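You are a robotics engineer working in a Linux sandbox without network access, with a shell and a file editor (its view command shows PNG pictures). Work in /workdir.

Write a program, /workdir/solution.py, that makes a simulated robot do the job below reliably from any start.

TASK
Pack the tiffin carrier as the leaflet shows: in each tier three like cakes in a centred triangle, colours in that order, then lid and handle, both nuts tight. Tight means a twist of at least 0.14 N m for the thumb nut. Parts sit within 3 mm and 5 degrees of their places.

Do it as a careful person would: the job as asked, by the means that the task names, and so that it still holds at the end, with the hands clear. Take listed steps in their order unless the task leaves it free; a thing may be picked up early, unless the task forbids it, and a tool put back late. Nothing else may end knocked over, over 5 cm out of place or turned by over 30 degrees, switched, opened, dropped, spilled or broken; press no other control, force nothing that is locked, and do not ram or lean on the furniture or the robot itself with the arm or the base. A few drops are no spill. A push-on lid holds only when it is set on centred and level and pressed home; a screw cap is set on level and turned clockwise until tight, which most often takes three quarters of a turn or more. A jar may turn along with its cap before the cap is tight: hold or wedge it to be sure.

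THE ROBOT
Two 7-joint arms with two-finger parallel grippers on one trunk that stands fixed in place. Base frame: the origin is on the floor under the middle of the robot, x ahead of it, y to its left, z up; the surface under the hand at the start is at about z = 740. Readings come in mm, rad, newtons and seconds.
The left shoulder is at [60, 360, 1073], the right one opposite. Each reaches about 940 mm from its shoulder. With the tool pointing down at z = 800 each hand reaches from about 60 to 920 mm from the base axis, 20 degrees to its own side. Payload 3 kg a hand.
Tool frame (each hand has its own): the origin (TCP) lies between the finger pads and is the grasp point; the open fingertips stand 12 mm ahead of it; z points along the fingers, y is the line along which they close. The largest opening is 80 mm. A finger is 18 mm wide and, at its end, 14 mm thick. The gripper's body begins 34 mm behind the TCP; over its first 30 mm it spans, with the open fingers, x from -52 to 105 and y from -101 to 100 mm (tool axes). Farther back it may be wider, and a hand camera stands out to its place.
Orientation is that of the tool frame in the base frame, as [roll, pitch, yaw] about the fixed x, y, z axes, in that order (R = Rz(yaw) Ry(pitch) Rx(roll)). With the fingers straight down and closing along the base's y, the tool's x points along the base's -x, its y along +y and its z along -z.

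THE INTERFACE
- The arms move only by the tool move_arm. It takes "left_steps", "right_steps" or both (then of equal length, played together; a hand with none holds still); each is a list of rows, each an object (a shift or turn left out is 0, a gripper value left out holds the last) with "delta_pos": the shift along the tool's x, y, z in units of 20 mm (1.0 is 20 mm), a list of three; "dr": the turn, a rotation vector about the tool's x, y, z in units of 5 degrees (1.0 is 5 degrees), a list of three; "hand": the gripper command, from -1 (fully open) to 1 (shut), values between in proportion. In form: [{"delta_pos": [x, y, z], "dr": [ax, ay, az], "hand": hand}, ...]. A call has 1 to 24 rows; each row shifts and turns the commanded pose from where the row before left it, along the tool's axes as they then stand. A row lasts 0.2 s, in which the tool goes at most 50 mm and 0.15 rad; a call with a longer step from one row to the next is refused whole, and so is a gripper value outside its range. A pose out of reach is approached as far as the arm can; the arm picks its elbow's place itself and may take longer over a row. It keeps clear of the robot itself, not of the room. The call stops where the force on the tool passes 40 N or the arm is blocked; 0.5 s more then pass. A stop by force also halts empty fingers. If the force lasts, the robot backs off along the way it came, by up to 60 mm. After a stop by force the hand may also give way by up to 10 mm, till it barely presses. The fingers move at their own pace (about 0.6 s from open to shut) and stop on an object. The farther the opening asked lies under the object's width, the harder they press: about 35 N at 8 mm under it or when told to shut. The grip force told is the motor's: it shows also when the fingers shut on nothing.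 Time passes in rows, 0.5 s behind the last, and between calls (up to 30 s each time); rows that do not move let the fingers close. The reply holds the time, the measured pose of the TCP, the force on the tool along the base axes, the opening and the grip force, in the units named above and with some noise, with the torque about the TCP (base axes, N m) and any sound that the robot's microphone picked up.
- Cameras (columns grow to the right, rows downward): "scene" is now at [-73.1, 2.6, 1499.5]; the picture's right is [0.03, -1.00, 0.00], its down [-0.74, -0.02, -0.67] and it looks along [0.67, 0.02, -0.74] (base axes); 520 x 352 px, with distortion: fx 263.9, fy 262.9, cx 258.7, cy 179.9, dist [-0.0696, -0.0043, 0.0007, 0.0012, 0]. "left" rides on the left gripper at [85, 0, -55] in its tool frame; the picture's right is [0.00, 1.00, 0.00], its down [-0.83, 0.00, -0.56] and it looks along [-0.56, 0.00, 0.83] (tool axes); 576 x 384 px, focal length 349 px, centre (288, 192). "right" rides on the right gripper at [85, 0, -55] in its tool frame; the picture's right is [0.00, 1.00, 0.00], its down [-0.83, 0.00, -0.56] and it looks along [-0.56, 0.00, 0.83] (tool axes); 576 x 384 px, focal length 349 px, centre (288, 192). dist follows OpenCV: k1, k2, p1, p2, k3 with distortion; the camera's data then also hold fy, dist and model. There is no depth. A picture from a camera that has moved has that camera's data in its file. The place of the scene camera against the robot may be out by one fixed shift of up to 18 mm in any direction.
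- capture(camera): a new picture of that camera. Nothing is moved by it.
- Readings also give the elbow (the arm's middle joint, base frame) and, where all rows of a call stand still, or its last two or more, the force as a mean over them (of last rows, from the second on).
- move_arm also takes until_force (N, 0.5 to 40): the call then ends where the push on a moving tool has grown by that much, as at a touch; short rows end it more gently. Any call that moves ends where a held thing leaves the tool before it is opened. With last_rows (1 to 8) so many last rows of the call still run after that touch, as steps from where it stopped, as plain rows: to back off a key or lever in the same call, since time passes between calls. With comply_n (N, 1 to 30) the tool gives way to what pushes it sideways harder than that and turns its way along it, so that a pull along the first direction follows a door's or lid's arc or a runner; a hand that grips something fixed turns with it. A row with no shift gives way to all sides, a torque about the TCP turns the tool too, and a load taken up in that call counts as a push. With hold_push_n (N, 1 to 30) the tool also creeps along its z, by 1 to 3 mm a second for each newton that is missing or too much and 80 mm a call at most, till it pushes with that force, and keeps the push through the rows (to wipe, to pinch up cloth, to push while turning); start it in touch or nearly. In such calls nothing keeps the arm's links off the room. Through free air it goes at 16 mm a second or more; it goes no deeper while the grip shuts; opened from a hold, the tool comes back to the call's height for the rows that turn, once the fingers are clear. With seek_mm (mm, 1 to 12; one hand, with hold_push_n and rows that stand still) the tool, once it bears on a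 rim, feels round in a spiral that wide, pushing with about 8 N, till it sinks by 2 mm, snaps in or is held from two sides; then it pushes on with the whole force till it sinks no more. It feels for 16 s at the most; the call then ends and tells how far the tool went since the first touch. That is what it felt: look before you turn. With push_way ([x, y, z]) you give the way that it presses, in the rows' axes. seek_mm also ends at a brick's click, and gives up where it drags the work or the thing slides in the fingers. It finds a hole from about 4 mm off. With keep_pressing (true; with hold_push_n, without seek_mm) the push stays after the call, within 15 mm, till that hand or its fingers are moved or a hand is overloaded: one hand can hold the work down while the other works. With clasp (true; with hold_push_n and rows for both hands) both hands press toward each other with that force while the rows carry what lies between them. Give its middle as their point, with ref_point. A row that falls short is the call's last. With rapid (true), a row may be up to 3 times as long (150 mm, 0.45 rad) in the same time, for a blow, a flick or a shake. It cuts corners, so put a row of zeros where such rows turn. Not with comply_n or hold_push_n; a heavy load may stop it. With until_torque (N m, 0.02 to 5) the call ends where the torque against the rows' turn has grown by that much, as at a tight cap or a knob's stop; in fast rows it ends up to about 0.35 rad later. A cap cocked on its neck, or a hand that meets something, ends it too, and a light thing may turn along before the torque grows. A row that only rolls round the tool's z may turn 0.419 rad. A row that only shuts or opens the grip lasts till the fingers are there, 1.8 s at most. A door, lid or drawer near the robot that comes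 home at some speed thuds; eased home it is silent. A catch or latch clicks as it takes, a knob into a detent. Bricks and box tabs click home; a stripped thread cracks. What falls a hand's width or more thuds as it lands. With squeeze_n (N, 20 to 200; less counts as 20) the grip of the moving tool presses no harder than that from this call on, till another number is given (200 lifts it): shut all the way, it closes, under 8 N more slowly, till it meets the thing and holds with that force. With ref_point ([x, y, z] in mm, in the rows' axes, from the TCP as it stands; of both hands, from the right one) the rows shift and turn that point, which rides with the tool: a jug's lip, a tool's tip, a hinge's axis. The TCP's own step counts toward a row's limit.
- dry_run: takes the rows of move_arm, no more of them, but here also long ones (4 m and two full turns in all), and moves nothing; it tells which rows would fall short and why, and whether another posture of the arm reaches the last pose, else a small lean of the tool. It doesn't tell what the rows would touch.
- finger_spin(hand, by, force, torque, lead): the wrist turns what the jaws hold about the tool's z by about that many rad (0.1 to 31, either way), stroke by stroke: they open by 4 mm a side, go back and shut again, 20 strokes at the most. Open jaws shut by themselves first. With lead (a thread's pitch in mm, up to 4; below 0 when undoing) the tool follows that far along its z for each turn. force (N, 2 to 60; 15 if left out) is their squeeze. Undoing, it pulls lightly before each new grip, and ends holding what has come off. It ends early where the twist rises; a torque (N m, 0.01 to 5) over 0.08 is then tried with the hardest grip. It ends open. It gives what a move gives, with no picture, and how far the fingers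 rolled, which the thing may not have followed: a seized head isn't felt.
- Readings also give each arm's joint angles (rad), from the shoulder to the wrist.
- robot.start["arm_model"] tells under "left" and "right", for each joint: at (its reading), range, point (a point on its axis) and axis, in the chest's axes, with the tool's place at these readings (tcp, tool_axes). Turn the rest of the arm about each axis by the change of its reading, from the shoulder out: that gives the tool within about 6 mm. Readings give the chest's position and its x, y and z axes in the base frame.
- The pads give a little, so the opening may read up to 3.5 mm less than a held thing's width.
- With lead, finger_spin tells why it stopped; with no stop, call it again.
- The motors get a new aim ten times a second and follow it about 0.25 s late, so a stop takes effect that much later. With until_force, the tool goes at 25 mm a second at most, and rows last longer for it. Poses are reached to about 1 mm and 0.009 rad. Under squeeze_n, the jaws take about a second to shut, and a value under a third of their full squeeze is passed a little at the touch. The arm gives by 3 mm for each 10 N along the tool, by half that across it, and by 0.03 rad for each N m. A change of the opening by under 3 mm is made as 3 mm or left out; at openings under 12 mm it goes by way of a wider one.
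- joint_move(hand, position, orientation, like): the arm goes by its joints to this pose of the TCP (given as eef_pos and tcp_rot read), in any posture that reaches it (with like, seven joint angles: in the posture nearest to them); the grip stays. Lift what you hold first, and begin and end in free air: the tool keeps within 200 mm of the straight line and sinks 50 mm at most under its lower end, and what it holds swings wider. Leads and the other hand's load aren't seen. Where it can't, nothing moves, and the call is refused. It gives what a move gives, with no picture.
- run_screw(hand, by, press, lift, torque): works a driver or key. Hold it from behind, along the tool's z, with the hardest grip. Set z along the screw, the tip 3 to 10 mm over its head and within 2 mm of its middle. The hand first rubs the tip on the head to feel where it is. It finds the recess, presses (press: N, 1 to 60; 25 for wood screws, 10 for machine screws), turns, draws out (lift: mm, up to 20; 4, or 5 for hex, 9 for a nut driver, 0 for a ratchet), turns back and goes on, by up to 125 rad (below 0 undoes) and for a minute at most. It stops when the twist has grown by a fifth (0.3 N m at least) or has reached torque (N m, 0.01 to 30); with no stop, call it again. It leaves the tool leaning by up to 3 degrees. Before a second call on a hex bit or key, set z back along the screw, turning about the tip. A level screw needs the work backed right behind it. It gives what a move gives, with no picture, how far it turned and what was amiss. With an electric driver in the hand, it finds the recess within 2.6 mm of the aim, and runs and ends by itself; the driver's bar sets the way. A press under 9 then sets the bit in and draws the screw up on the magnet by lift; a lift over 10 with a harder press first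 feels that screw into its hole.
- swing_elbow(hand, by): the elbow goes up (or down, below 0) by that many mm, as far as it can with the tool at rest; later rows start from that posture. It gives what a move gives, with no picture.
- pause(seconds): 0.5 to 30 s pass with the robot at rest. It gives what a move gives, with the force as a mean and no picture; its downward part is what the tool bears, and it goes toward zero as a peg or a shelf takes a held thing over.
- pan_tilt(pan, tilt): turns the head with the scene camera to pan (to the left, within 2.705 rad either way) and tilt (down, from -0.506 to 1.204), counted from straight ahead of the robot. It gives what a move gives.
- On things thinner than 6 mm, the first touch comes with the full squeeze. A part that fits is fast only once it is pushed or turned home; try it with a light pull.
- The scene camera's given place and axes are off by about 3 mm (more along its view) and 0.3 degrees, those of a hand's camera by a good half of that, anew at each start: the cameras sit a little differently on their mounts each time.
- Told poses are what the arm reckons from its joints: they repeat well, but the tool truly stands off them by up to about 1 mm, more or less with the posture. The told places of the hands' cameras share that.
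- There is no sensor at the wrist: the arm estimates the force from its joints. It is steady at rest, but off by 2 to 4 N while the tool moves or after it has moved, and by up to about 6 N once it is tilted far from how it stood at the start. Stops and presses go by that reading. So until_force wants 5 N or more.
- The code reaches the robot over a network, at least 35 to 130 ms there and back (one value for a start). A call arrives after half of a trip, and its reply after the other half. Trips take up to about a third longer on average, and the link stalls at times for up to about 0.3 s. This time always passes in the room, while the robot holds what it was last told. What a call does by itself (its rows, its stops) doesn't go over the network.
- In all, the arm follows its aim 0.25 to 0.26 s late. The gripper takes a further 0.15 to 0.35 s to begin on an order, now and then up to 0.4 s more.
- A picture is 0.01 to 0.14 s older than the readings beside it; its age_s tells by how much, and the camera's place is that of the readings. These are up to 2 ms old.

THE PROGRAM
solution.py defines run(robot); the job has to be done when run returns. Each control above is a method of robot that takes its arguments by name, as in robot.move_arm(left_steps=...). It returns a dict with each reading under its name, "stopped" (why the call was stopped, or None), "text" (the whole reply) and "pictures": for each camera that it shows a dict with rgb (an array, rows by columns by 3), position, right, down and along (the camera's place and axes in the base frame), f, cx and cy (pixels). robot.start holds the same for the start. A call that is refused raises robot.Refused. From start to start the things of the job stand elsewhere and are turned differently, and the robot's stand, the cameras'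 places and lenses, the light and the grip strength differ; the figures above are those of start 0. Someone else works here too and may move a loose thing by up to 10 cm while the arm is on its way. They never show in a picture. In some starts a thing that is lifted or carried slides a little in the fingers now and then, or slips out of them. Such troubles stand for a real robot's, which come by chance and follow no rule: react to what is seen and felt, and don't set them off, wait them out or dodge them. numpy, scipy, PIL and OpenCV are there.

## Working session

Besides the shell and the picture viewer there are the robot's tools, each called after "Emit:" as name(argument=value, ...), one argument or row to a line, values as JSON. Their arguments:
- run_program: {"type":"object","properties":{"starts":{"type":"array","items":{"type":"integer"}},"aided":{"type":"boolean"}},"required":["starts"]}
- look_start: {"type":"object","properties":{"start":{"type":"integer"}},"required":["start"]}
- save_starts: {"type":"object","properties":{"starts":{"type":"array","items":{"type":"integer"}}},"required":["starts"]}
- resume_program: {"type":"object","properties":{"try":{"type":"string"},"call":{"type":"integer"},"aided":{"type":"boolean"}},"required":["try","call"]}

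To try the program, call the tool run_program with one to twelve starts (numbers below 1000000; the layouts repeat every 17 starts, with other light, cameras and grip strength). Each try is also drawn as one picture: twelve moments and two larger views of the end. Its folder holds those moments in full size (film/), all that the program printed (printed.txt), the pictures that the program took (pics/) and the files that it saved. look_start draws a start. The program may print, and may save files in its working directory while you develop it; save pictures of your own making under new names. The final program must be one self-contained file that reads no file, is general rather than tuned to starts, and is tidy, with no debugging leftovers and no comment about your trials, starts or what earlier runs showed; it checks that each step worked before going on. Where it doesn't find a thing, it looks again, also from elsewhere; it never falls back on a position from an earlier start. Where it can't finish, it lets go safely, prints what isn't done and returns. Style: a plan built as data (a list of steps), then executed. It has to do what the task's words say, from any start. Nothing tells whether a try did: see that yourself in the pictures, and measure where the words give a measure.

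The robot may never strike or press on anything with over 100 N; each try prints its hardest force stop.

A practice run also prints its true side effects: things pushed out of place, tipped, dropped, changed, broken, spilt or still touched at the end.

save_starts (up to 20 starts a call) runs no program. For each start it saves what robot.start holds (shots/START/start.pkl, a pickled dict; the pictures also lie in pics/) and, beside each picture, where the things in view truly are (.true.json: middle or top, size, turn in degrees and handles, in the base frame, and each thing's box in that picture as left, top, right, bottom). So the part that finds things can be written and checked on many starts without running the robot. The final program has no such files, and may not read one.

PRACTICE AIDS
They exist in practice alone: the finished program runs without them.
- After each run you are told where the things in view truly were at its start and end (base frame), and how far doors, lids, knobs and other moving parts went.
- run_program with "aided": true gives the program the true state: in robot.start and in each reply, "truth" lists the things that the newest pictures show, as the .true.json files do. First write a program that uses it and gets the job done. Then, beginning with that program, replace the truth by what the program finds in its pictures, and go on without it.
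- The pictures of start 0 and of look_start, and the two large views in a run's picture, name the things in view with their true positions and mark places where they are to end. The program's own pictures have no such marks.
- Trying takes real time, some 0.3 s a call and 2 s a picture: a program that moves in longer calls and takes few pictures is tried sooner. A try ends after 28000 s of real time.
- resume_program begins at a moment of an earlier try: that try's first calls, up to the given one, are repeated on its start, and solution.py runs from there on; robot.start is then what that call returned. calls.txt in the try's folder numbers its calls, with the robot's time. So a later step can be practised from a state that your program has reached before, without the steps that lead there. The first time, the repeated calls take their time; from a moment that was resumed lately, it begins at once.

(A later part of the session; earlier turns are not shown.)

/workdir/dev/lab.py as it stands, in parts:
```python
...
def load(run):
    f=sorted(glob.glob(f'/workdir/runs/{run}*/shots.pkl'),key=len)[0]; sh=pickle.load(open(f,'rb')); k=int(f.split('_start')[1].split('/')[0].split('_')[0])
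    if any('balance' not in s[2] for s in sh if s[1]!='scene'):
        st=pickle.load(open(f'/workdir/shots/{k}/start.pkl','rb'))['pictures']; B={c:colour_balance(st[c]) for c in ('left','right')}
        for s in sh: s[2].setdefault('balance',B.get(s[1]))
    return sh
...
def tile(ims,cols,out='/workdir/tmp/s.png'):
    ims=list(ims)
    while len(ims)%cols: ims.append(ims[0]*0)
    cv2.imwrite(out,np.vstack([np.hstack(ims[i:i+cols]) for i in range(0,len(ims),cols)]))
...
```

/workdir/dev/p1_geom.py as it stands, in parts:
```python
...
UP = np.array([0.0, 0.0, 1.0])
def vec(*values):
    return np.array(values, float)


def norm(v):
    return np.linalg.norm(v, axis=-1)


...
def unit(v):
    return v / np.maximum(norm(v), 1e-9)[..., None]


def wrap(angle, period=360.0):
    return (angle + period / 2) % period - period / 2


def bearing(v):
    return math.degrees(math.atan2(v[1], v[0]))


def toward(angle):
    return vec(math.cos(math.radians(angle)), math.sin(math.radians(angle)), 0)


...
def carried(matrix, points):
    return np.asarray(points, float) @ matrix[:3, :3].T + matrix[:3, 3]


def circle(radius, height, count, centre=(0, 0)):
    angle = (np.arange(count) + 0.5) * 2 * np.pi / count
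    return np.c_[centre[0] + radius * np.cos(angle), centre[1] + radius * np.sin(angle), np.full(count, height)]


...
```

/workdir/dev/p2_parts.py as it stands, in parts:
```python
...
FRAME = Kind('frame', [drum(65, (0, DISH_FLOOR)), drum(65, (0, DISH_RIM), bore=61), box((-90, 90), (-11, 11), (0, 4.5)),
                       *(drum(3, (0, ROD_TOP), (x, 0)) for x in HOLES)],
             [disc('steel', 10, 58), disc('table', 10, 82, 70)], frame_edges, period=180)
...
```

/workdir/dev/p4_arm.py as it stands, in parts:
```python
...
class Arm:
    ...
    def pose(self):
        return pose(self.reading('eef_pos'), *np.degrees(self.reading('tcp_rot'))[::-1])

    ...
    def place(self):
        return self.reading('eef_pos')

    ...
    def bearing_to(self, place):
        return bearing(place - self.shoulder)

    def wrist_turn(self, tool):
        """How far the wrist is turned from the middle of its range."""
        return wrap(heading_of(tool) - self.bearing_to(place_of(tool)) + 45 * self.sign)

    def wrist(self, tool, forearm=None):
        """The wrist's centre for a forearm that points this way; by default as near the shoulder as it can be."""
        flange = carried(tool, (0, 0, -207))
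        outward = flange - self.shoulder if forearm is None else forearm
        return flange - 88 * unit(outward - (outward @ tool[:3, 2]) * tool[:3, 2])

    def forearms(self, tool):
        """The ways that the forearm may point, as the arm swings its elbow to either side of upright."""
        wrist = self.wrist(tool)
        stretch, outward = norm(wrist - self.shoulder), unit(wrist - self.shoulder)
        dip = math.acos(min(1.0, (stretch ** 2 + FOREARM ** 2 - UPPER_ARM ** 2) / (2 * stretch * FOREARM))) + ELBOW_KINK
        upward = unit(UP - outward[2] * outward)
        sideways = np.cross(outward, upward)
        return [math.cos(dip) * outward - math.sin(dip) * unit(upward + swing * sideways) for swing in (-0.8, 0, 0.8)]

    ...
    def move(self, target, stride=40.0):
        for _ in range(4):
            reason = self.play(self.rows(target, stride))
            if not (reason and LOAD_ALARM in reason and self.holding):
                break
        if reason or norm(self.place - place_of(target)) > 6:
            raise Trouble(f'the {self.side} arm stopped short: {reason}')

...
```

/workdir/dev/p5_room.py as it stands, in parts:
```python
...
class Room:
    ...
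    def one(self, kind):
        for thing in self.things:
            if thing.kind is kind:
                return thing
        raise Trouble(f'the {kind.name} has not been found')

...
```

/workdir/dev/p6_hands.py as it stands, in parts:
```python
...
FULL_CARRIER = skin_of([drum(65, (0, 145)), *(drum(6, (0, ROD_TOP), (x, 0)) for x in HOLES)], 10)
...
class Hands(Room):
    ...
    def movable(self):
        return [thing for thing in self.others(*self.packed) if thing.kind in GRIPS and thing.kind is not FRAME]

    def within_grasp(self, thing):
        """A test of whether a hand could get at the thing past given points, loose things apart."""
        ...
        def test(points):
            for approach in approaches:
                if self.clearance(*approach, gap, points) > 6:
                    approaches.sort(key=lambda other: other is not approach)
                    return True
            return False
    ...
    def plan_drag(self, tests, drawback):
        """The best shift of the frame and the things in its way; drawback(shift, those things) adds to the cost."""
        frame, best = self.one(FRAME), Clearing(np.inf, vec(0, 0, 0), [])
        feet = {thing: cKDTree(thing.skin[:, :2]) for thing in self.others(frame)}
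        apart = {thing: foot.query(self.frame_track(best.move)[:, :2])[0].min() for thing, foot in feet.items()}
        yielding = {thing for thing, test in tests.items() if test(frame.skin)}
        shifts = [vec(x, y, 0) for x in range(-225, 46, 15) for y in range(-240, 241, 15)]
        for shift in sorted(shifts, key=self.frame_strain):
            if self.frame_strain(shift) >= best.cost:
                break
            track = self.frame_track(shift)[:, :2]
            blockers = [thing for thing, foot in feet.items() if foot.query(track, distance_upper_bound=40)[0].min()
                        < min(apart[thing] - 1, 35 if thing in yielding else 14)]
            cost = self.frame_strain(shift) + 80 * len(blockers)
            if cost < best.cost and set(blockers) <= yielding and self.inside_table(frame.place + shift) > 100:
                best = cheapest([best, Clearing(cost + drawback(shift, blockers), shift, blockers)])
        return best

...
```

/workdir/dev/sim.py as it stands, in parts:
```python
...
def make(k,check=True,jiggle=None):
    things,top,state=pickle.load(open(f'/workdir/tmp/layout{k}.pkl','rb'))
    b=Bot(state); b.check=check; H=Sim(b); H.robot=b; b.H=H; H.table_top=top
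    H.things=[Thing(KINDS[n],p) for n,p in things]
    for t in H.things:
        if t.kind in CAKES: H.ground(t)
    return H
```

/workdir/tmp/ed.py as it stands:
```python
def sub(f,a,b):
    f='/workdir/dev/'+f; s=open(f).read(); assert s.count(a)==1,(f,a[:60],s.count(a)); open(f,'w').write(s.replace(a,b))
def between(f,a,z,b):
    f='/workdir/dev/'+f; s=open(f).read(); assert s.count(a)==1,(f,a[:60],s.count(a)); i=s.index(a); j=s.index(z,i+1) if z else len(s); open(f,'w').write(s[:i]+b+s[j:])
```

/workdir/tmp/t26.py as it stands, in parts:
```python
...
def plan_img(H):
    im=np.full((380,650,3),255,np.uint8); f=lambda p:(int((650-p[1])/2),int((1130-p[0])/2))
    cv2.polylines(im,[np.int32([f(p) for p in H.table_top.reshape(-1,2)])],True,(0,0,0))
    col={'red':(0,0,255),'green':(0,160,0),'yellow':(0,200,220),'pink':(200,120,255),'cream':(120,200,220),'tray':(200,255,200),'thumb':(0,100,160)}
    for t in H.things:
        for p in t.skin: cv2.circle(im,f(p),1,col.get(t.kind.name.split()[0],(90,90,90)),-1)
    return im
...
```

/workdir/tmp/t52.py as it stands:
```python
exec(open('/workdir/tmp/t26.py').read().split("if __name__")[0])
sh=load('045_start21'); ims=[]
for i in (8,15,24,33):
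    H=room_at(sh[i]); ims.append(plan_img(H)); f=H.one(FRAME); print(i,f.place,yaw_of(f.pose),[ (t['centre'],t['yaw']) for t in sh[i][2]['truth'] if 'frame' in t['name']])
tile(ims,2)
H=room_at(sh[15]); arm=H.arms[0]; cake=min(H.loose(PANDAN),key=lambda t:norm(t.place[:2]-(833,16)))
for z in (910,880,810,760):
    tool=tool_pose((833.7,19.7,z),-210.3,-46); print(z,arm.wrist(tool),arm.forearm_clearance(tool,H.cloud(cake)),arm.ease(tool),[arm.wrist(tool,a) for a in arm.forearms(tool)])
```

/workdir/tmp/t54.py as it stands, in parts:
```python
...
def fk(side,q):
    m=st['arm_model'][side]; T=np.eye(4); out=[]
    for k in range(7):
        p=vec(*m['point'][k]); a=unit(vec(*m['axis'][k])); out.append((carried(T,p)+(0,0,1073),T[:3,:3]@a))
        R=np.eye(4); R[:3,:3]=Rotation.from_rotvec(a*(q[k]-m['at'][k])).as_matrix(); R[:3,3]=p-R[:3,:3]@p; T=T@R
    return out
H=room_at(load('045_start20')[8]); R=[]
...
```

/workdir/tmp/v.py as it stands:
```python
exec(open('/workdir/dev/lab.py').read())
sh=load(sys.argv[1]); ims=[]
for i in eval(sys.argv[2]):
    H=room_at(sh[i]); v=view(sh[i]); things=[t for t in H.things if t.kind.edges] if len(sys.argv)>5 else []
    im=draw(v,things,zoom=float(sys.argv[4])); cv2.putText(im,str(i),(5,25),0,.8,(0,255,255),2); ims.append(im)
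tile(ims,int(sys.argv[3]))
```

```bash
cd /workdir && cat > tmp/t55.py <<'EOF'
exec(open('/workdir/tmp/t54.py').read().split("if __name__")[0])
for c,p,rot,q,elb,name in rows:
    if p[2]>900: continue
    arm=H.arms[c=='right']; tool=pose(p,*np.degrees(rot)[::-1]); J=fk(c,q); W,along=J[4][0],J[4][1]; along=along*np.sign(along@(W-J[3][0]))
    out=toward(arm.bearing_to(vec(*p))); lean=math.degrees(math.asin(tool[:3,2]@out))
    w0=arm.wrist(tool); o=unit(w0-arm.shoulder); up=unit(UP-o[2]*o); sw=math.degrees(math.atan2(-along@np.cross(o,up),-along@up))*arm.sign
    fl=carried(tool,(0,0,-207)); u0=unit(fl-w0); u=unit(fl-W); phi=math.degrees(math.atan2(np.cross(u0,u)@tool[:3,2],u0@u))*arm.sign
    R.append((lean,norm(w0-arm.shoulder),sw,phi,math.degrees(q[5]),math.degrees(math.asin(along[2])),arm.wrist_turn(tool)*arm.sign))
R=np.array(R); print(len(R))
for lo,hi in((200,400),(400,500),(500,600),(600,650),(650,680),(680,720)):
    s=R[(R[:,1]>=lo)&(R[:,1]<hi)]
    print(lo,hi,len(s),'swing',np.percentile(s[:,2],[0,5,50,95,100]).round(),'phi',np.percentile(s[:,3],[0,5,50,95,100]).round(),'dip',np.percentile(s[:,5],[0,50,95,100]).round())
print(R[np.argsort(-R[:,0])[:12]].round())
for lo,hi in((-160,-100),(-100,-50),(-50,0),(0,50),(50,100),(100,160)):
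    s=R[(R[:,6]>=lo)&(R[:,6]<hi)]
    if len(s): print('turn',lo,hi,len(s),'swing',np.percentile(s[:,2],[0,5,50,95,100]).round(),'phi',np.percentile(s[:,3],[0,5,50,95,100]).round())
EOF
python3 tmp/t55.py
```

```text
467
200 400 56 swing [-18. -12.  -2.   5.  19.] phi [-33. -14.   7.  30.  42.] dip [-77. -69. -58. -57.]
400 500 87 swing [-25. -16.  -6.   2.  60.] phi [-45. -12.   8.  27.  35.] dip [-68. -58. -50. -22.]
500 600 127 swing [-51. -29. -10.  22.  75.] phi [-40. -19.   9.  25.  32.] dip [-58. -46. -37. -14.]
600 650 80 swing [-52. -37. -15.  37.  72.] phi [-34. -20.  10.  22.  26.] dip [-47. -36. -27.  -7.]
650 680 71 swing [-43. -32. -11.   9.  55.] phi [-23.  -3.   7.  16.  19.] dip [-39. -31. -24. -13.]
680 720 46 swing [-37. -31.  -9.  39.  72.] phi [-25. -19.   2.  25.  32.] dip [-34. -26. -18.  -7.]
[[  45.  693.  -32.   32.   11.  -33. -145.]
 [  41.  692.   -7.   31.   24.  -34. -113.]
 [  35.  680.  -33.   29.   23.  -33. -142.]
 [  24.  690.   68.  -25.   53.  -16.   39.]
 [  21.  694.  -19.    4.   35.  -33.   19.]
 [  21.  694.   -9.   -2.   35.  -34.   19.]
 [  14.  668.   -1.    2.   37.  -39.   48.]
 [  14.  665.   -2.    4.   41.  -35.   61.]
 [  13.  666.   -2.    4.   42.  -35.   61.]
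 [  13.  687.   -5.    6.   47.  -30.   61.]
 [  13.  692.   -0.    3.   47.  -30.   61.]
 [  13.  676.  -18.   10.   41.  -35.   27.]]
turn -160 -100 7 swing [-48. -46. -33.  20.  31.] phi [-37. -20.  26.  32.  32.]
turn -100 -50 25 swing [-52. -49. -29.  26.  70.] phi [-34. -23.  19.  31.  35.]
turn -50 0 95 swing [-45. -31. -15.   1.  47.] phi [-33.  -2.  13.  28.  34.]
turn 0 50 119 swing [-38. -25.  -9.  29.  75.] phi [-38. -14.  11.  25.  32.]
turn 50 100 216 swing [-33. -24.  -6.  18.  72.] phi [-45. -20.  -0.  13.  42.]
turn 100 160 5 swing [-14. -13. -12.   8.  12.] phi [ 1.  2.  4.  9. 10.]
```

```bash
cd /workdir && cat > tmp/e.py <<'EOF'
exec(open('/workdir/tmp/ed.py').read())
between('p4_arm.py','    def wrist(self, tool','    def forearms','''    def wrist(self, tool, forearm=None):
        """The wrist's centre for a forearm that points this way; by default as near the shoulder as it can be."""
        flange, axes = carried(tool, (0, 0, -207)), tool[:3, :3]
        outward = bearing((flange - self.shoulder) @ axes)
        swerve = 0 if forearm is None else np.clip(wrap(bearing(forearm @ axes) - outward, 180), -35, 35)
        return flange - 88 * axes @ toward(outward + swerve)

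''')
sub('p6_hands.py','range(-225, 46, 15)','range(-300, 46, 15)')
EOF
python3 tmp/e.py; python3 tmp/t52.py | tail -4; cat > tmp/t56.py <<'EOF'
exec(open('/workdir/tmp/t26.py').read().split("if __name__")[0])
ims=[]
for k in eval(sys.argv[1]):
    H=make(k); t0=time.time(); frame=H.one(FRAME); tests={t:H.within_grasp(t) for t in H.movable()}
    def hemmed_in(shift, moved):
        carrier = carried(frame.pose, FULL_CARRIER) + shift
        return [thing for thing, test in tests.items() if thing not in moved and not test(carrier) and test(carrier[:0])]
    d=H.plan_drag(tests, lambda *way: 1000 * len(hemmed_in(*way))); print(k,'%.0fs'%(time.time()-t0),round(d.cost),frame.place[:2].round(),d.move[:2],[t.kind.name for t in d.blockers],'HEM',[(t.kind.name,t.place[:2].round().tolist()) for t in hemmed_in(d.move,d.blockers)],'unreach',[(t.kind.name,t.place[:2].round().tolist()) for t,f in tests.items() if not f(np.empty((0,3)))],flush=True)
    im=plan_img(H); f=lambda p:(int((650-p[1])/2),int((1130-p[0])/2)); cv2.circle(im,f(frame.place+d.move),32,(255,0,0),2); cv2.putText(im,str(k),(5,30),0,1,(0,0,0),2); ims.append(cv2.resize(im,None,fx=.62,fy=.62,interpolation=cv2.INTER_AREA))
pickle.dump(ims,open('/workdir/tmp/ims%s.pkl'%sys.argv[2],'wb'))
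EOF
(python3 tmp/t56.py "range(0,9)" a > tmp/a.txt 2>&1 &) ; python3 tmp/t56.py "range(9,17)" b > tmp/b.txt 2>&1; sleep 20; cat tmp/a.txt tmp/b.txt; python3 -c "
exec(open('/workdir/dev/lab.py').read())
tile(pickle.load(open('tmp/imsa.pkl','rb'))+pickle.load(open('tmp/imsb.pkl','rb')),4)"
```

```text
910 [644.45 109.62 991.81] -5.924421366105079 10.441552533165662 [array([674.22, 153.2 , 995.65]), array([ 636.63,   60.68, 1010.38]), array([ 636.63,   60.68, 1010.38])]
880 [644.14 108.84 961.93] -0.8977104270982181 10.441552533165662 [array([673.63, 152.65, 965.42]), array([673.63, 152.65, 965.42]), array([636.71,  59.96, 980.83])]
810 [643.31 106.71 892.31] -56.051578798019015 10.441552533165662 [array([636.96,  58.02, 912.07]), array([672.02, 151.09, 894.79]), array([636.96,  58.02, 912.07])]
760 [642.62 104.83 842.67] -60.90040360399125 10.441552533165662 [array([637.22,  56.34, 863.18]), array([670.64, 149.7 , 844.28]), array([637.22,  56.34, 863.18])]
0 10s 24 [644. 103.] [0. 0.] [] HEM [] unreach []
1 16s 182 [668.  50.] [-60.  15.] ['handle'] HEM [] unreach []
2 12s 174 [677.  -9.] [-45.  30.] ['handle'] HEM [] unreach []
3 21s 1350 [761.  91.] [  30. -240.] ['pink tier', 'green cake'] HEM [] unreach []
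4 18s 448 [676.  -6.] [-75. 150.] ['lid', 'handle', 'green tier'] HEM [] unreach []
5 10s 86 [652. 119.] [0. 0.] [] HEM [] unreach []
6 8s 150 [699.  46.] [-30.   0.] ['handle'] HEM [] unreach []
7 9s 85 [709.  16.] [-45.   0.] [] HEM [] unreach []
9 25s 891 [675. 143.] [-120.  195.] ['lid', 'handle'] HEM [] unreach []
10 10s 0 [692.   0.] [0. 0.] [] HEM [] unreach []
11 12s 70 [641. -58.] [ 0. 30.] [] HEM [] unreach []
12 7s 195 [753.  35.] [-75.   0.] ['handle'] HEM [] unreach [('thumb nut', [891.0, -63.0])]
13 9s 308 [752. 130.] [-90. -60.] ['handle', 'green cake'] HEM [] unreach []
14 9s 143 [723.  43.] [0. 0.] [] HEM [] unreach []
15 8s 187 [741.   1.] [-60.  30.] ['handle'] HEM [] unreach []
16 9s 0 [605.  39.] [0. 0.] [] HEM [] unreach []Traceback (most recent call last):
  File "<string>", line 3, in <module>
    tile(pickle.load(open('tmp/imsa.pkl','rb'))+pickle.load(open('tmp/imsb.pkl','rb')),4)
                     ~~~~^^^^^^^^^^^^^^^^^^^^^
FileNotFoundError: [Errno 2] No such file or directory: 'tmp/imsa.pkl'
```

View /workdir/tmp/s.png

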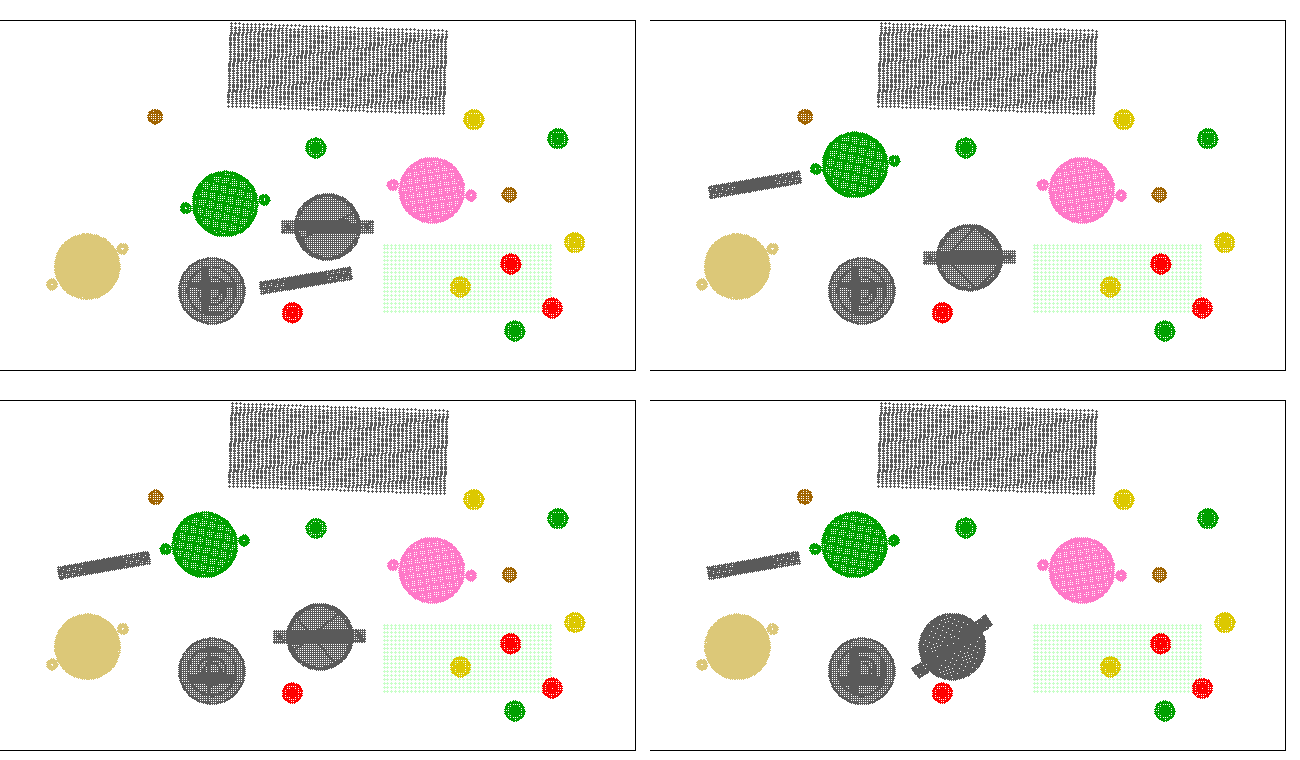

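```bash
cd /workdir && sleep 20; tail -3 tmp/a.txt; python3 -c "
exec(open('/workdir/dev/lab.py').read())
tile(pickle.load(open('tmp/imsa.pkl','rb'))+pickle.load(open('tmp/imsb.pkl','rb')),4)"
```

```text
6 8s 150 [699.  46.] [-30.   0.] ['handle'] HEM [] unreach []
7 9s 85 [709.  16.] [-45.   0.] [] HEM [] unreach []
8 8s 0 [650. -11.] [0. 0.] [] HEM [] unreach []
```

View /workdir/tmp/s.png

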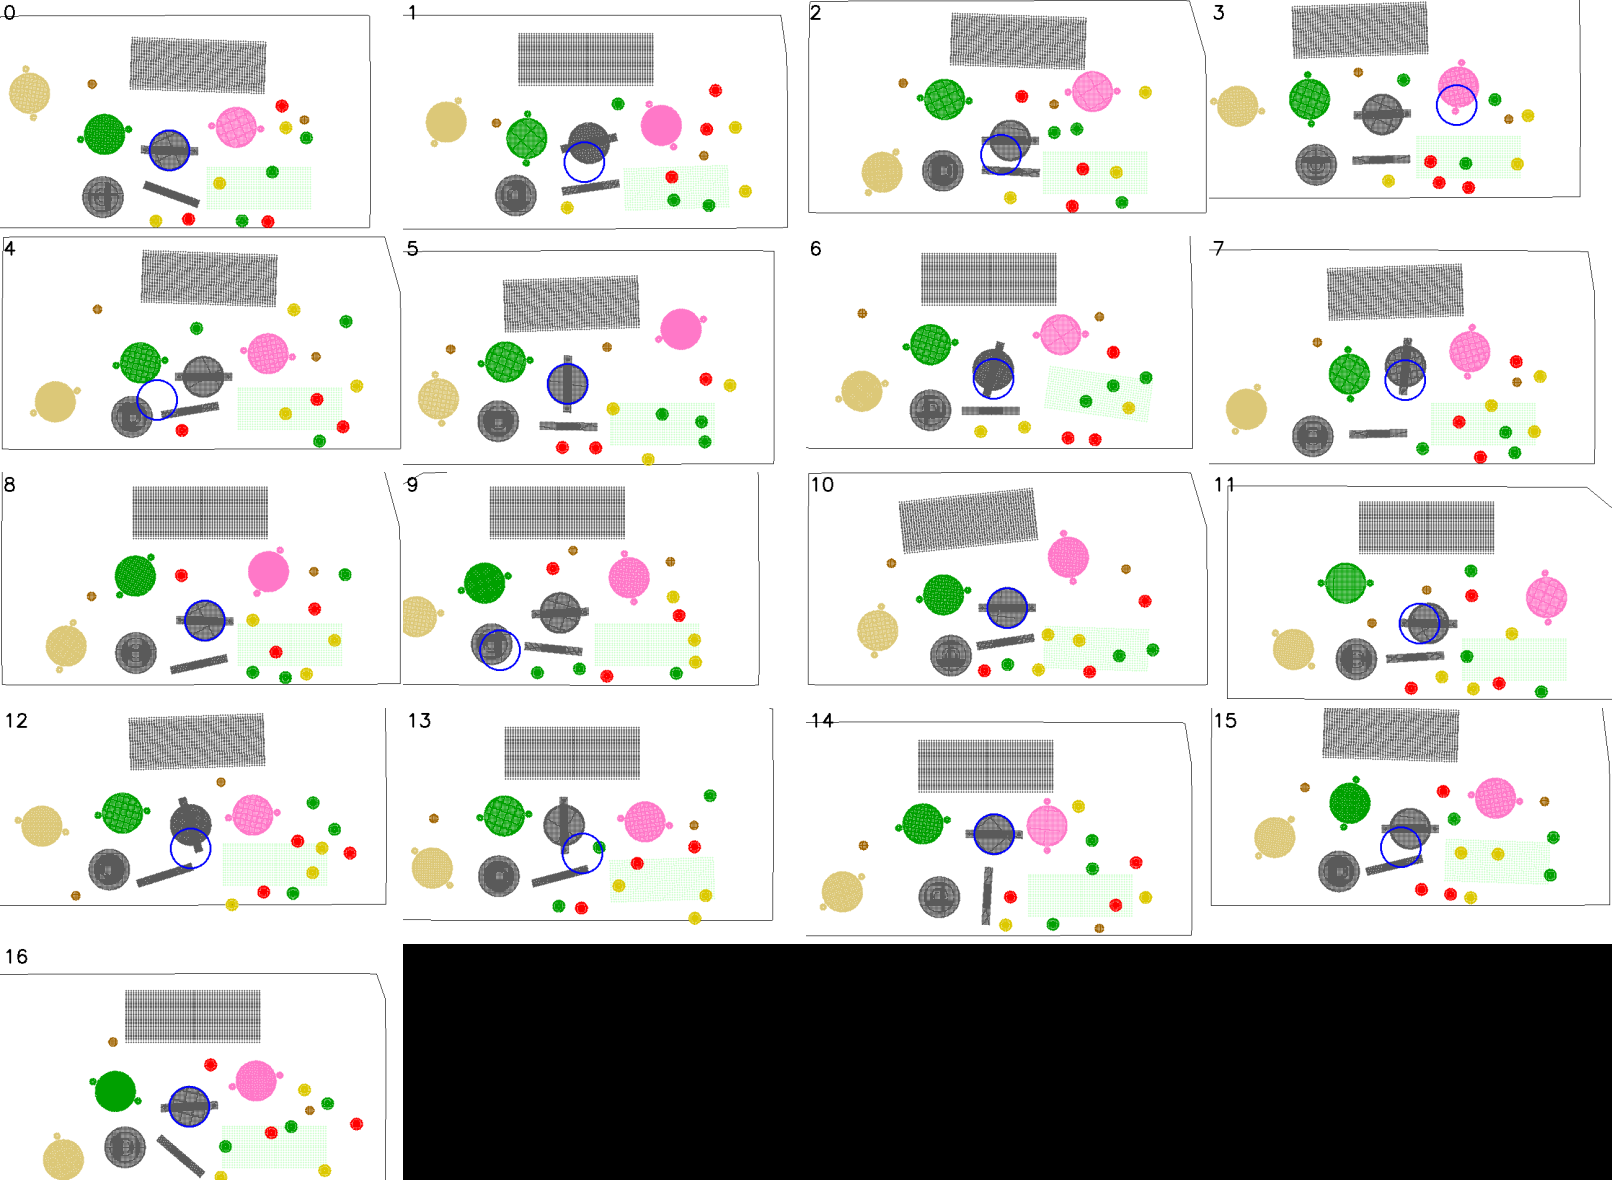

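```bash
cd /workdir && ls runs/045_start41 runs/045_start41/film; cat runs/045_start41/printed.txt; ls runs/045_start21
```

```text
runs/045_start41:
calls.txt
film
film.png
log.txt
notes.txt
pics
printed.txt
shots.pkl
solution.py

runs/045_start41/film:
00_0s.png
01_64s.png
02_111s.png
03_180s.png
04_291s.png
05_407s.png
06_637s.png
07_831s.png
08_1032s.png
09_1279s.png
10_1497s.png
11_1782s.png
three yellow cakes: the yellow cake is not in the hand
The carrier is packed.
calls.txt
film
film.png
log.txt
notes.txt
pics
printed.txt
shots.pkl
solution.py
```

View /workdir/runs/045_start21/film.png

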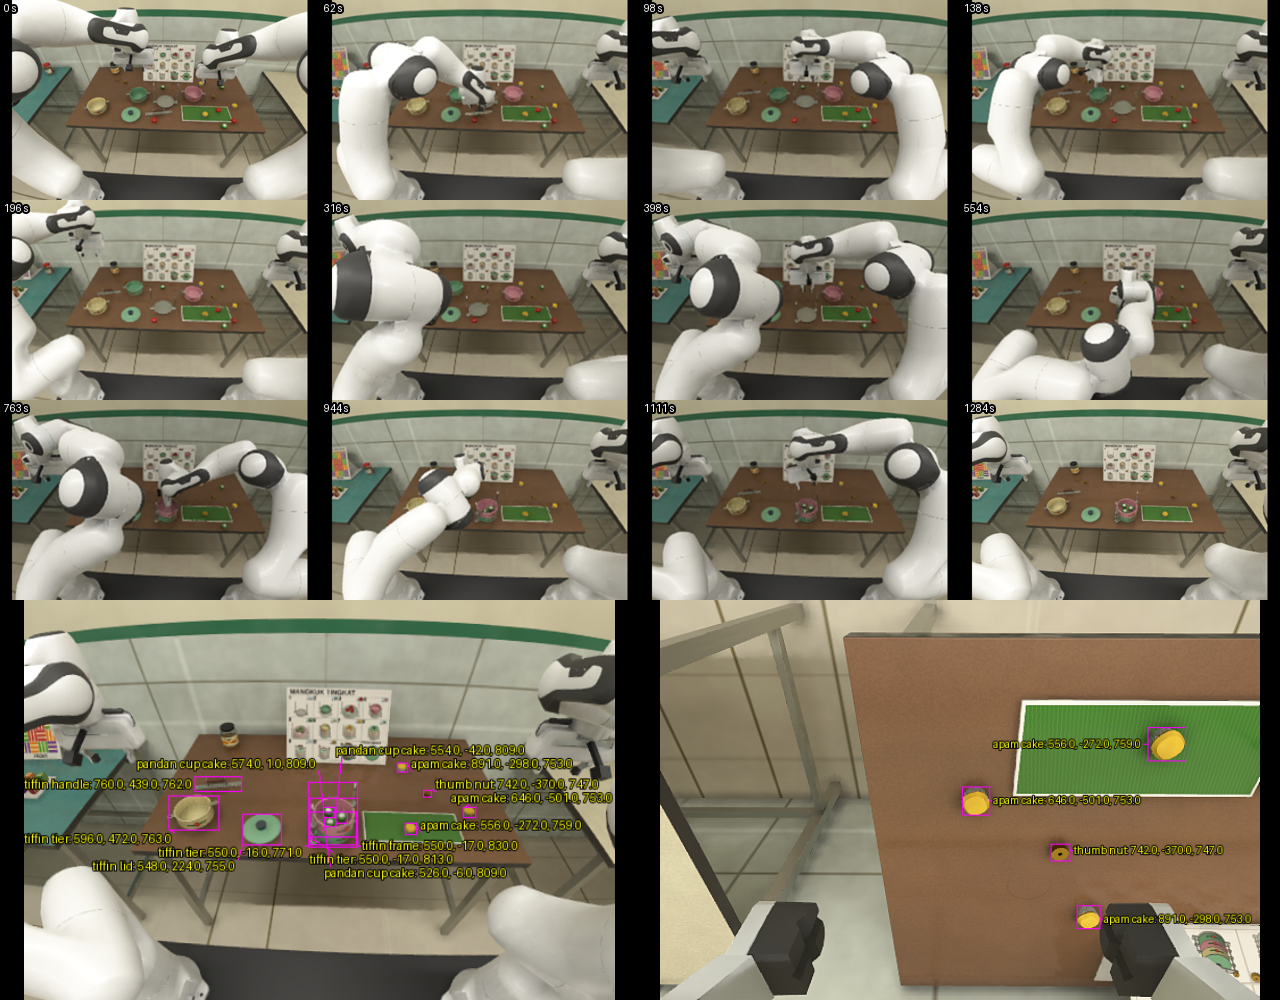

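```bash
cd /workdir && grep -n "green cake\|TROUBLE\|seated" runs/045_start21/notes.txt | cut -c1-170 | sed -n '8,60p'; grep -A1 "fill.*green cake" runs/045_start21/notes.txt | grep "\[\[" 
```

```text
144:[83] 767s r seated gap 2.5 grip 35.4 Fz 1.9 [-0.46  0.24 51.12]
150:[85] 780s l fill gap 79.9 grip 0.1 Fz 0.2 green cake
153:[87] 794s r under gap 51.7 grip 0.0 Fz 0.7 green cake [ 468.88 -380.9   740.1 ] yaw 0.0 in hand [-7.27 -0.71 73.15] tilt 0.0 sup 0.97/229
154:        green cake [ 469.12 -380.74  740.58] yaw -0.0 in hand [-7.49 -0.69 72.63] tilt 0.0 sup 0.98/117
155:[87] 803s r taken gap 32.8 grip 1.2 Fz 2.6 green cake [ 468.87 -380.85  740.  ] yaw -0.0 in hand [-2.2   0.21 23.51] tilt 0.0 sup 0.97/229
157:[88] 810s r sight gap 32.8 grip 1.1 Fz 0.6 green cake [553.58 -43.46 940.5 ] yaw 66.9 in hand [-2.2  -0.   23.51] tilt 0.3 sup 0.97/229
158:        green cake [553.58 -43.46 941.52] yaw 66.9 in hand [-2.07 -0.   22.5 ] tilt 0.2 sup 0.77/72
159:        green cake [553.56 -43.33 941.43] yaw 66.9 in hand [-2.21 -0.   22.58] tilt 0.2 sup 0.81/75
162:[89] 813s r sight gap 32.8 grip 1.4 Fz 0.2 green cake [553.7  -42.68 849.62] yaw 66.7 in hand [-2.07 -0.   22.5 ] tilt 0.1 sup 0.97/229
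163:        green cake [553.7  -42.68 849.77] yaw 66.7 in hand [-2.05 -0.01 22.35] tilt 0.2 sup 0.85/79
164:        green cake [553.69 -42.64 849.75] yaw 66.7 in hand [-2.09 -0.01 22.37] tilt 0.2 sup 0.87/81
167:[89] 817s r seated gap 32.8 grip 1.5 Fz 2.7 [ 22.48 -12.75   8.28]
170:        green cake [553.18 -42.12 798.41] yaw -53.2  tilt 0.0 sup 0.93/222
171:[91] 828s l fill gap 79.9 grip 0.0 Fz 0.4 green cake
174:[93] 840s r under gap 51.7 grip 0.1 Fz 1.4 green cake [ 854.02 -466.38  740.18] yaw 0.0 in hand [ 8.65 -0.35 72.91] tilt 0.0 sup 0.98/183
175:        green cake [ 854.1  -466.3   740.47] yaw 0.0 in hand [ 8.55 -0.27 72.64] tilt 0.0 sup 0.98/114
176:[93] 849s r taken gap 32.6 grip 2.7 Fz 1.9 green cake [ 853.83 -466.23  740.  ] yaw 0.0 in hand [ 2.33  0.53 22.49] tilt 0.0 sup 0.98/183
178:[94] 859s r sight gap 32.6 grip 2.5 Fz 0.9 green cake [526.48  -6.65 938.6 ] yaw 166.7 in hand [ 2.33  0.   22.49] tilt 0.3 sup 0.98/183
179:        green cake [526.48  -6.65 939.2 ] yaw 166.7 in hand [ 2.25  0.   21.89] tilt 0.3 sup 0.72/76
180:        green cake [526.58  -6.69 939.25] yaw 166.7 in hand [ 2.35 -0.   21.82] tilt 0.3 sup 0.72/76
183:[95] 863s r sight gap 32.6 grip 2.7 Fz 2.3 green cake [526.72  -6.57 849.5 ] yaw 166.6 in hand [ 2.25  0.   21.89] tilt 0.2 sup 0.98/183
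184:        green cake [526.72  -6.57 849.75] yaw 166.6 in hand [ 2.22  0.   21.64] tilt 0.2 sup 0.63/66
185:        green cake [526.78  -6.59 849.78] yaw 166.6 in hand [ 2.28 -0.   21.6 ] tilt 0.2 sup 0.63/66
188:[95] 871s r seated gap 32.6 grip 2.0 Fz 2.4 [-22.97 -13.15   7.64]
191:        green cake [553.09 -42.18 798.17] yaw -53.2  tilt 0.0 sup 0.90/215
192:        green cake [525.89  -5.7  798.17] yaw -53.2  tilt 0.0 sup 0.85/208
193:[97] 886s l fill gap 79.9 grip 0.0 Fz 0.0 green cake
196:[97] 886s l staging gap 79.9 grip 0.0 Fz 0.0 green cake [834.04  18.24 739.94] yaw 0.0  tilt 0.0 sup 0.98/284
197:[99] 902s l under gap 52.0 grip 0.1 Fz 0.2 green cake [836.02  17.23 740.34] yaw 0.0 in hand [27.7  -0.51 68.3 ] tilt 0.0 sup 0.98/284
198:        green cake [834.94  17.38 741.44] yaw 0.0 in hand [28.17 -0.91 66.88] tilt 0.0 sup 1.00/123
199:[99] 921s l taken gap 31.7 grip 2.3 Fz -0.6 green cake [834.58  17.56 740.  ] yaw -0.0 in hand [ 6.84  0.43 22.56] tilt 0.0 sup 0.98/284
201:[101] 945s l under gap 51.7 grip 0.0 Fz -1.2 green cake [721.41 121.01 739.34] yaw -0.0 in hand [ 9.17 -0.38 72.29] tilt 0.0 sup 0.98/284
202:        green cake [720.67 117.88 738.63] yaw -0.0 in hand [ 6.33 -1.66 73.35] tilt 0.0 sup 0.97/112
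203:[101] 955s l taken gap 32.8 grip 1.2 Fz -0.4 green cake [720.67 117.88 740.  ] yaw -0.0 in hand [ 1.94  0.54 22.53] tilt 0.0 sup 0.98/284
205:[102] 961s l sight gap 32.8 grip 0.8 Fz -1.5 green cake [571.39  -1.36 938.2 ] yaw -63.1 in hand [ 1.94 -0.   22.53] tilt 0.2 sup 0.98/284
206:        green cake [571.39  -1.36 938.04] yaw -63.1 in hand [ 1.96 -0.   22.69] tilt 0.2 sup 0.83/87
207:        green cake [571.4   -1.35 938.04] yaw -63.1 in hand [ 1.96 -0.   22.69] tilt 0.2 sup 0.83/87
210:[103] 964s l sight gap 32.8 grip 1.3 Fz -0.7 green cake [571.33   0.95 849.14] yaw -63.1 in hand [ 1.96 -0.   22.69] tilt 0.2 sup 0.98/284
211:        green cake [571.33   0.95 849.05] yaw -63.1 in hand [ 1.97 -0.   22.78] tilt 0.2 sup 0.76/80
212:        green cake [571.34   0.96 849.06] yaw -63.1 in hand [ 1.98 -0.   22.77] tilt 0.2 sup 0.76/80
215:[103] 971s l seated gap 32.8 grip 1.1 Fz -0.2 [ 0.41 25.83  8.27]
218:        green cake [554.65 -39.93 798.61] yaw -53.1  tilt 0.0 sup 0.95/232
219:        green cake [527.22  -3.54 798.61] yaw -53.0  tilt 0.0 sup 0.86/206
220:        green cake [574.41   2.7  798.61] yaw -53.0  tilt 0.0 sup 0.88/210
221:[105] 985s l fill gap 79.7 grip 0.0 Fz -0.1 green cake
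224:TROUBLE 997.6 no arm can pack the green cake
229:        green cake [553.05 -41.85 798.52] yaw -53.2  tilt 0.0 sup 0.91/219
230:        green cake [525.82  -5.51 798.52] yaw -53.2  tilt 0.0 sup 0.86/211
231:        green cake [573.12   0.54 798.52] yaw -0.2  tilt 0.0 sup 0.88/211
232:[120] 1052s l fill gap 79.7 grip 0.0 Fz 0.6 green cake
235:TROUBLE 1065.1 no arm can pack the green cake
240:        green cake [552.94 -41.93 798.42] yaw -53.3  tilt 0.0 sup 0.90/215
241:        green cake [525.81  -5.6  798.43] yaw -53.2  tilt 0.0 sup 0.83/203
        [[22.1, -12.9, 8.0]]
        [[21.9, -12.9, 7.8], [-23.6, -12.8, 7.8]]
        [[22.0, -12.7, 7.8], [-23.6, -12.7, 7.8], [-0.2, 28.7, 7.8]]
        [[21.9, -13.0, 7.9], [-23.5, -12.9, 7.9], [-0.0, 28.5, 7.9]]
        [[21.8, -12.9, 7.8], [-23.6, -12.8, 7.8], [0.0, 28.6, 7.8]]
        [[21.9, -13.1, 7.9], [-23.6, -13.0, 7.9], [-0.2, 28.5, 7.9]]
        [[21.8, -13.0, 7.9], [-23.5, -13.0, 7.9], [-0.1, 28.5, 7.9]]
```

```bash
cd /workdir && grep "^\[10[1-5]\]" runs/045_start21/log.txt | cut -c1-150; sed -n '201,220p' runs/045_start21/notes.txt | grep -i "tier"; python3 - <<'EOF'
exec(open('/workdir/dev/lab.py').read())
sh=load('045_start21')
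for i in range(99,106): print(i,[(t['name'][:12],t['centre'],t.get('tilt')) for t in sh[i][2]['truth'] if 'pandan' in t['name'] or 'frame' in t['name']])
EOF
python3 tmp/v.py 045_start21 "[101,102,103,104]" 2 1.3 e
```

```text
[101] 946.6 l move_arm n4   -> [720.7 119.1 790.3] h -80.0 t 7.0 F [ 0.2  0.3 -2. ] M [-0.08  0.    0.15] gap 51.7 grip 0.1  <left joints allow a turn
[101] 949.3 l move_arm n11  {'until_force': 8} -> [721.3 119.  763.4] h -80.0 t 7.0 F [-0.5 -0.7 -0.7] M [ 0.2  -0.12  0.18] gap 51.7 grip 0.1  <left 
[101] 950.3 l move_arm n2   -> [720.  118.6 762.5] h -80.0 t 7.0 F [ 0.1 -0.5 -0.7] M [ 0.23 -0.06  0.15] gap 51.7 grip 0.1  <left joints allow a turn
[101] 951.6 l move_arm n2 [35.2]  -> [720.  118.6 762.6] h -80.0 t 7.0 F [ 0.  -0.7 -0.7] M [ 0.24 -0.06  0.16] gap 35.6 grip 0.1  <left joints allow 
[101] 953.0 l move_arm n2 [32.8]  -> [720.  118.6 762.6] h -80.0 t 7.0 F [ 0.2 -0.6 -0.5] M [ 0.24 -0.04  0.16] gap 32.8 grip 1.2 stopped in row 2 (le
[101] 954.2 l pause n0  {'seconds': 0.6} -> [720.  118.6 762.6] h -80.0 t 7.0 F [-0.1 -0.5 -0.6] M [ 0.22 -0.06  0.15] gap 32.8 grip 0.5  <stops so fa
[101] 955.3 l pause n0  {'seconds': 0.6} -> [720.  118.6 762.6] h -80.0 t 7.0 F [ 0.1 -0.5 -0.4] M [ 0.23 -0.04  0.16] gap 32.8 grip 1.2  <stops so fa
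[101] 956.7 l move_arm n4   -> [719.8 118.8 788.1] h -80.0 t 7.0 F [ 0.4 -0.6 -1.4] M [0.29 0.13 0.1 ] gap 32.8 grip 0.8  <left joints allow a turn ab
[101] 957.9 l move_arm n3   -> [719.6 118.8 819.3] h -80.0 t 7.0 F [-1.2 -1.1 -0.3] M [ 0.21 -0.2   0.1 ] gap 32.8 grip 1.0  <left joints allow a turn
[101] 960.7 l move_arm n11   -> [572.   -0.8 960.8] h -143.1 t 7.0 F [-1.9  0.4 -1.5] M [ 0.19 -0.27  0.06] gap 32.8 grip 0.8  <left joints allow a tu
[102] 962.1 l move_arm n3   -> [572.7   1.4 947.7] h -143.0 t 6.8 F [-2.6  0.  -0.2] M [ 0.14 -0.3   0.15] gap 32.8 grip 0.8  <left joints allow a tur
[102] 964.1 l move_arm n7   -> [572.    1.5 871.9] h -143.1 t 7.1 F [ 0.3  0.5 -0.7] M [0.11 0.1  0.16] gap 32.8 grip 1.3  <left joints allow a turn a
[103] 966.4 l move_arm n7   -> [573.2   1.5 827.6] h -143.0 t 7.1 F [-0.2 -1.2  0.2] M [ 0.06 -0.01  0.04] gap 32.8 grip 0.9  <left joints allow a tur
[103] 967.3 l move_arm n2   -> [573.3   1.4 827.6] h -143.0 t 6.8 F [-0.7 -1.2  0.8] M [ 0.05 -0.04  0.02] gap 32.8 grip 0.9  <left joints allow a tur
[103] 968.3 l move_arm n2   -> [571.6   0.9 827.3] h -143.0 t 7.1 F [-0.7 -1.3  1. ] M [ 0.09 -0.04  0.01] gap 32.8 grip 1.0  <left joints allow a tur
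[103] 969.3 l move_arm n2   -> [572.9   1.4 827.6] h -143.0 t 6.8 F [ 0.7 -1.3  1.8] M [0.23 0.   0.14] gap 32.8 grip 1.1  <left joints allow a turn a
[103] 970.2 l move_arm n2   -> [572.6   1.9 821.6] h -143.0 t 7.1 F [ 0.1 -0.5  0.3] M [0.09 0.01 0.25] gap 32.8 grip 0.4  <left joints allow a turn a
[103] 971.2 l move_arm n2   -> [572.6   0.9 821.8] h -143.0 t 7.1 F [-0.3 -0.5 -0.2] M [0.08 0.04 0.19] gap 32.8 grip 1.1  <left joints allow a turn a
[103] 972.5 l move_arm n2 [41.0]  -> [572.6   0.9 821.8] h -143.0 t 7.1 F [-0.4 -0.4  0. ] M [0.07 0.03 0.19] gap 40.9 grip 0.0  <left joints allow a 
[103] 974.1 l move_arm n5   -> [572.2   0.6 867. ] h -143.0 t 7.1 F [ 0.  -1.3 -0.4] M [ 0.18 -0.1   0.1 ] gap 40.9 grip 0.0  <left joints allow a tur
[103] 975.1 l move_arm n2   -> [572.    0.8 896.8] h -143.0 t 7.1 F [-0.3 -0.6 -0.1] M [0.14 0.   0.05] gap 40.9 grip 0.0  <left joints allow a turn a
[103] 979.9 l move_arm n21   -> [559.5 -19.7 997.1] h -27.3 t 22.3 F [-2.4  0.4 -0.2] M [ 0.1  -0.12 -0.02] gap 40.9 grip 0.0  <left joints allow a tu
[103] 981.2 l move_arm n2 [80.0]  -> [559.7 -19.6 997.3] h -27.3 t 22.3 F [-1.3  0.1 -0.4] M [ 0.08  0.01 -0.02] gap 79.7 grip 0.1  <left joints allow
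[104] 984.7 l move_arm n14   -> [546.9 -23.3 997.3] h -117.5 t 22.1 F [ 0.4  1.6 -0.1] M [-0.01  0.01  0.05] gap 79.7 grip 0.0  <left joints allow a t
[105] 997.6 l move_arm n17   -> [597.3   1.2 932. ] h -4.6 t 25.6 F [-1.1  0.2  0.8] M [ 0.13 -0.22 -0.04] gap 79.7 grip 0.0  <left joints allow a tur
        pink tier [551.35 -14.6  790.39] yaw -52.9  tilt 0.1 sup 0.97/377
        pink tier [551.07 -14.85 790.61] yaw -53.0 in hand [-16.29   0.37  83.95] tilt 0.2 sup 0.92/307
        pink tier [551.57 -14.74 790.76] yaw -53.0  tilt 0.2 sup 0.97/732
99 [('tiffin frame', [550.0, -17.0, 830.0], 0), ('pandan cup c', [526.0, -6.0, 809.0], 0), ('pandan cup c', [833.0, 16.0, 751.0], 0), ('pandan cup c', [554.0, -42.0, 809.0], 0)]
100 [('tiffin frame', [550.0, -17.0, 830.0], 0), ('pandan cup c', [526.0, -6.0, 809.0], 0), ('pandan cup c', [720.0, 119.0, 751.0], 0), ('pandan cup c', [554.0, -42.0, 809.0], 0)]
101 [('tiffin frame', [550.0, -17.0, 830.0], 0), ('pandan cup c', [526.0, -6.0, 809.0], 0), ('pandan cup c', [720.0, 119.0, 751.0], 0), ('pandan cup c', [554.0, -42.0, 809.0], 0)]
102 [('tiffin frame', [550.0, -17.0, 830.0], 0), ('pandan cup c', [526.0, -6.0, 809.0], 0), ('pandan cup c', [573.0, -1.0, 950.0], 0), ('pandan cup c', [554.0, -42.0, 809.0], 0)]
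103 [('tiffin frame', [550.0, -17.0, 830.0], 0), ('pandan cup c', [526.0, -6.0, 809.0], 0), ('pandan cup c', [573.0, 1.0, 861.0], 0), ('pandan cup c', [554.0, -42.0, 809.0], 0)]
104 [('tiffin frame', [550.0, -17.0, 830.0], 0), ('pandan cup c', [526.0, -6.0, 809.0], 0), ('pandan cup c', [574.0, 1.0, 809.0], 0), ('pandan cup c', [554.0, -42.0, 809.0], 0)]
105 [('tiffin frame', [550.0, -17.0, 830.0], 0), ('pandan cup c', [526.0, -6.0, 809.0], 0), ('pandan cup c', [574.0, 1.0, 809.0], 0), ('pandan cup c', [554.0, -42.0, 809.0], 0)]
```

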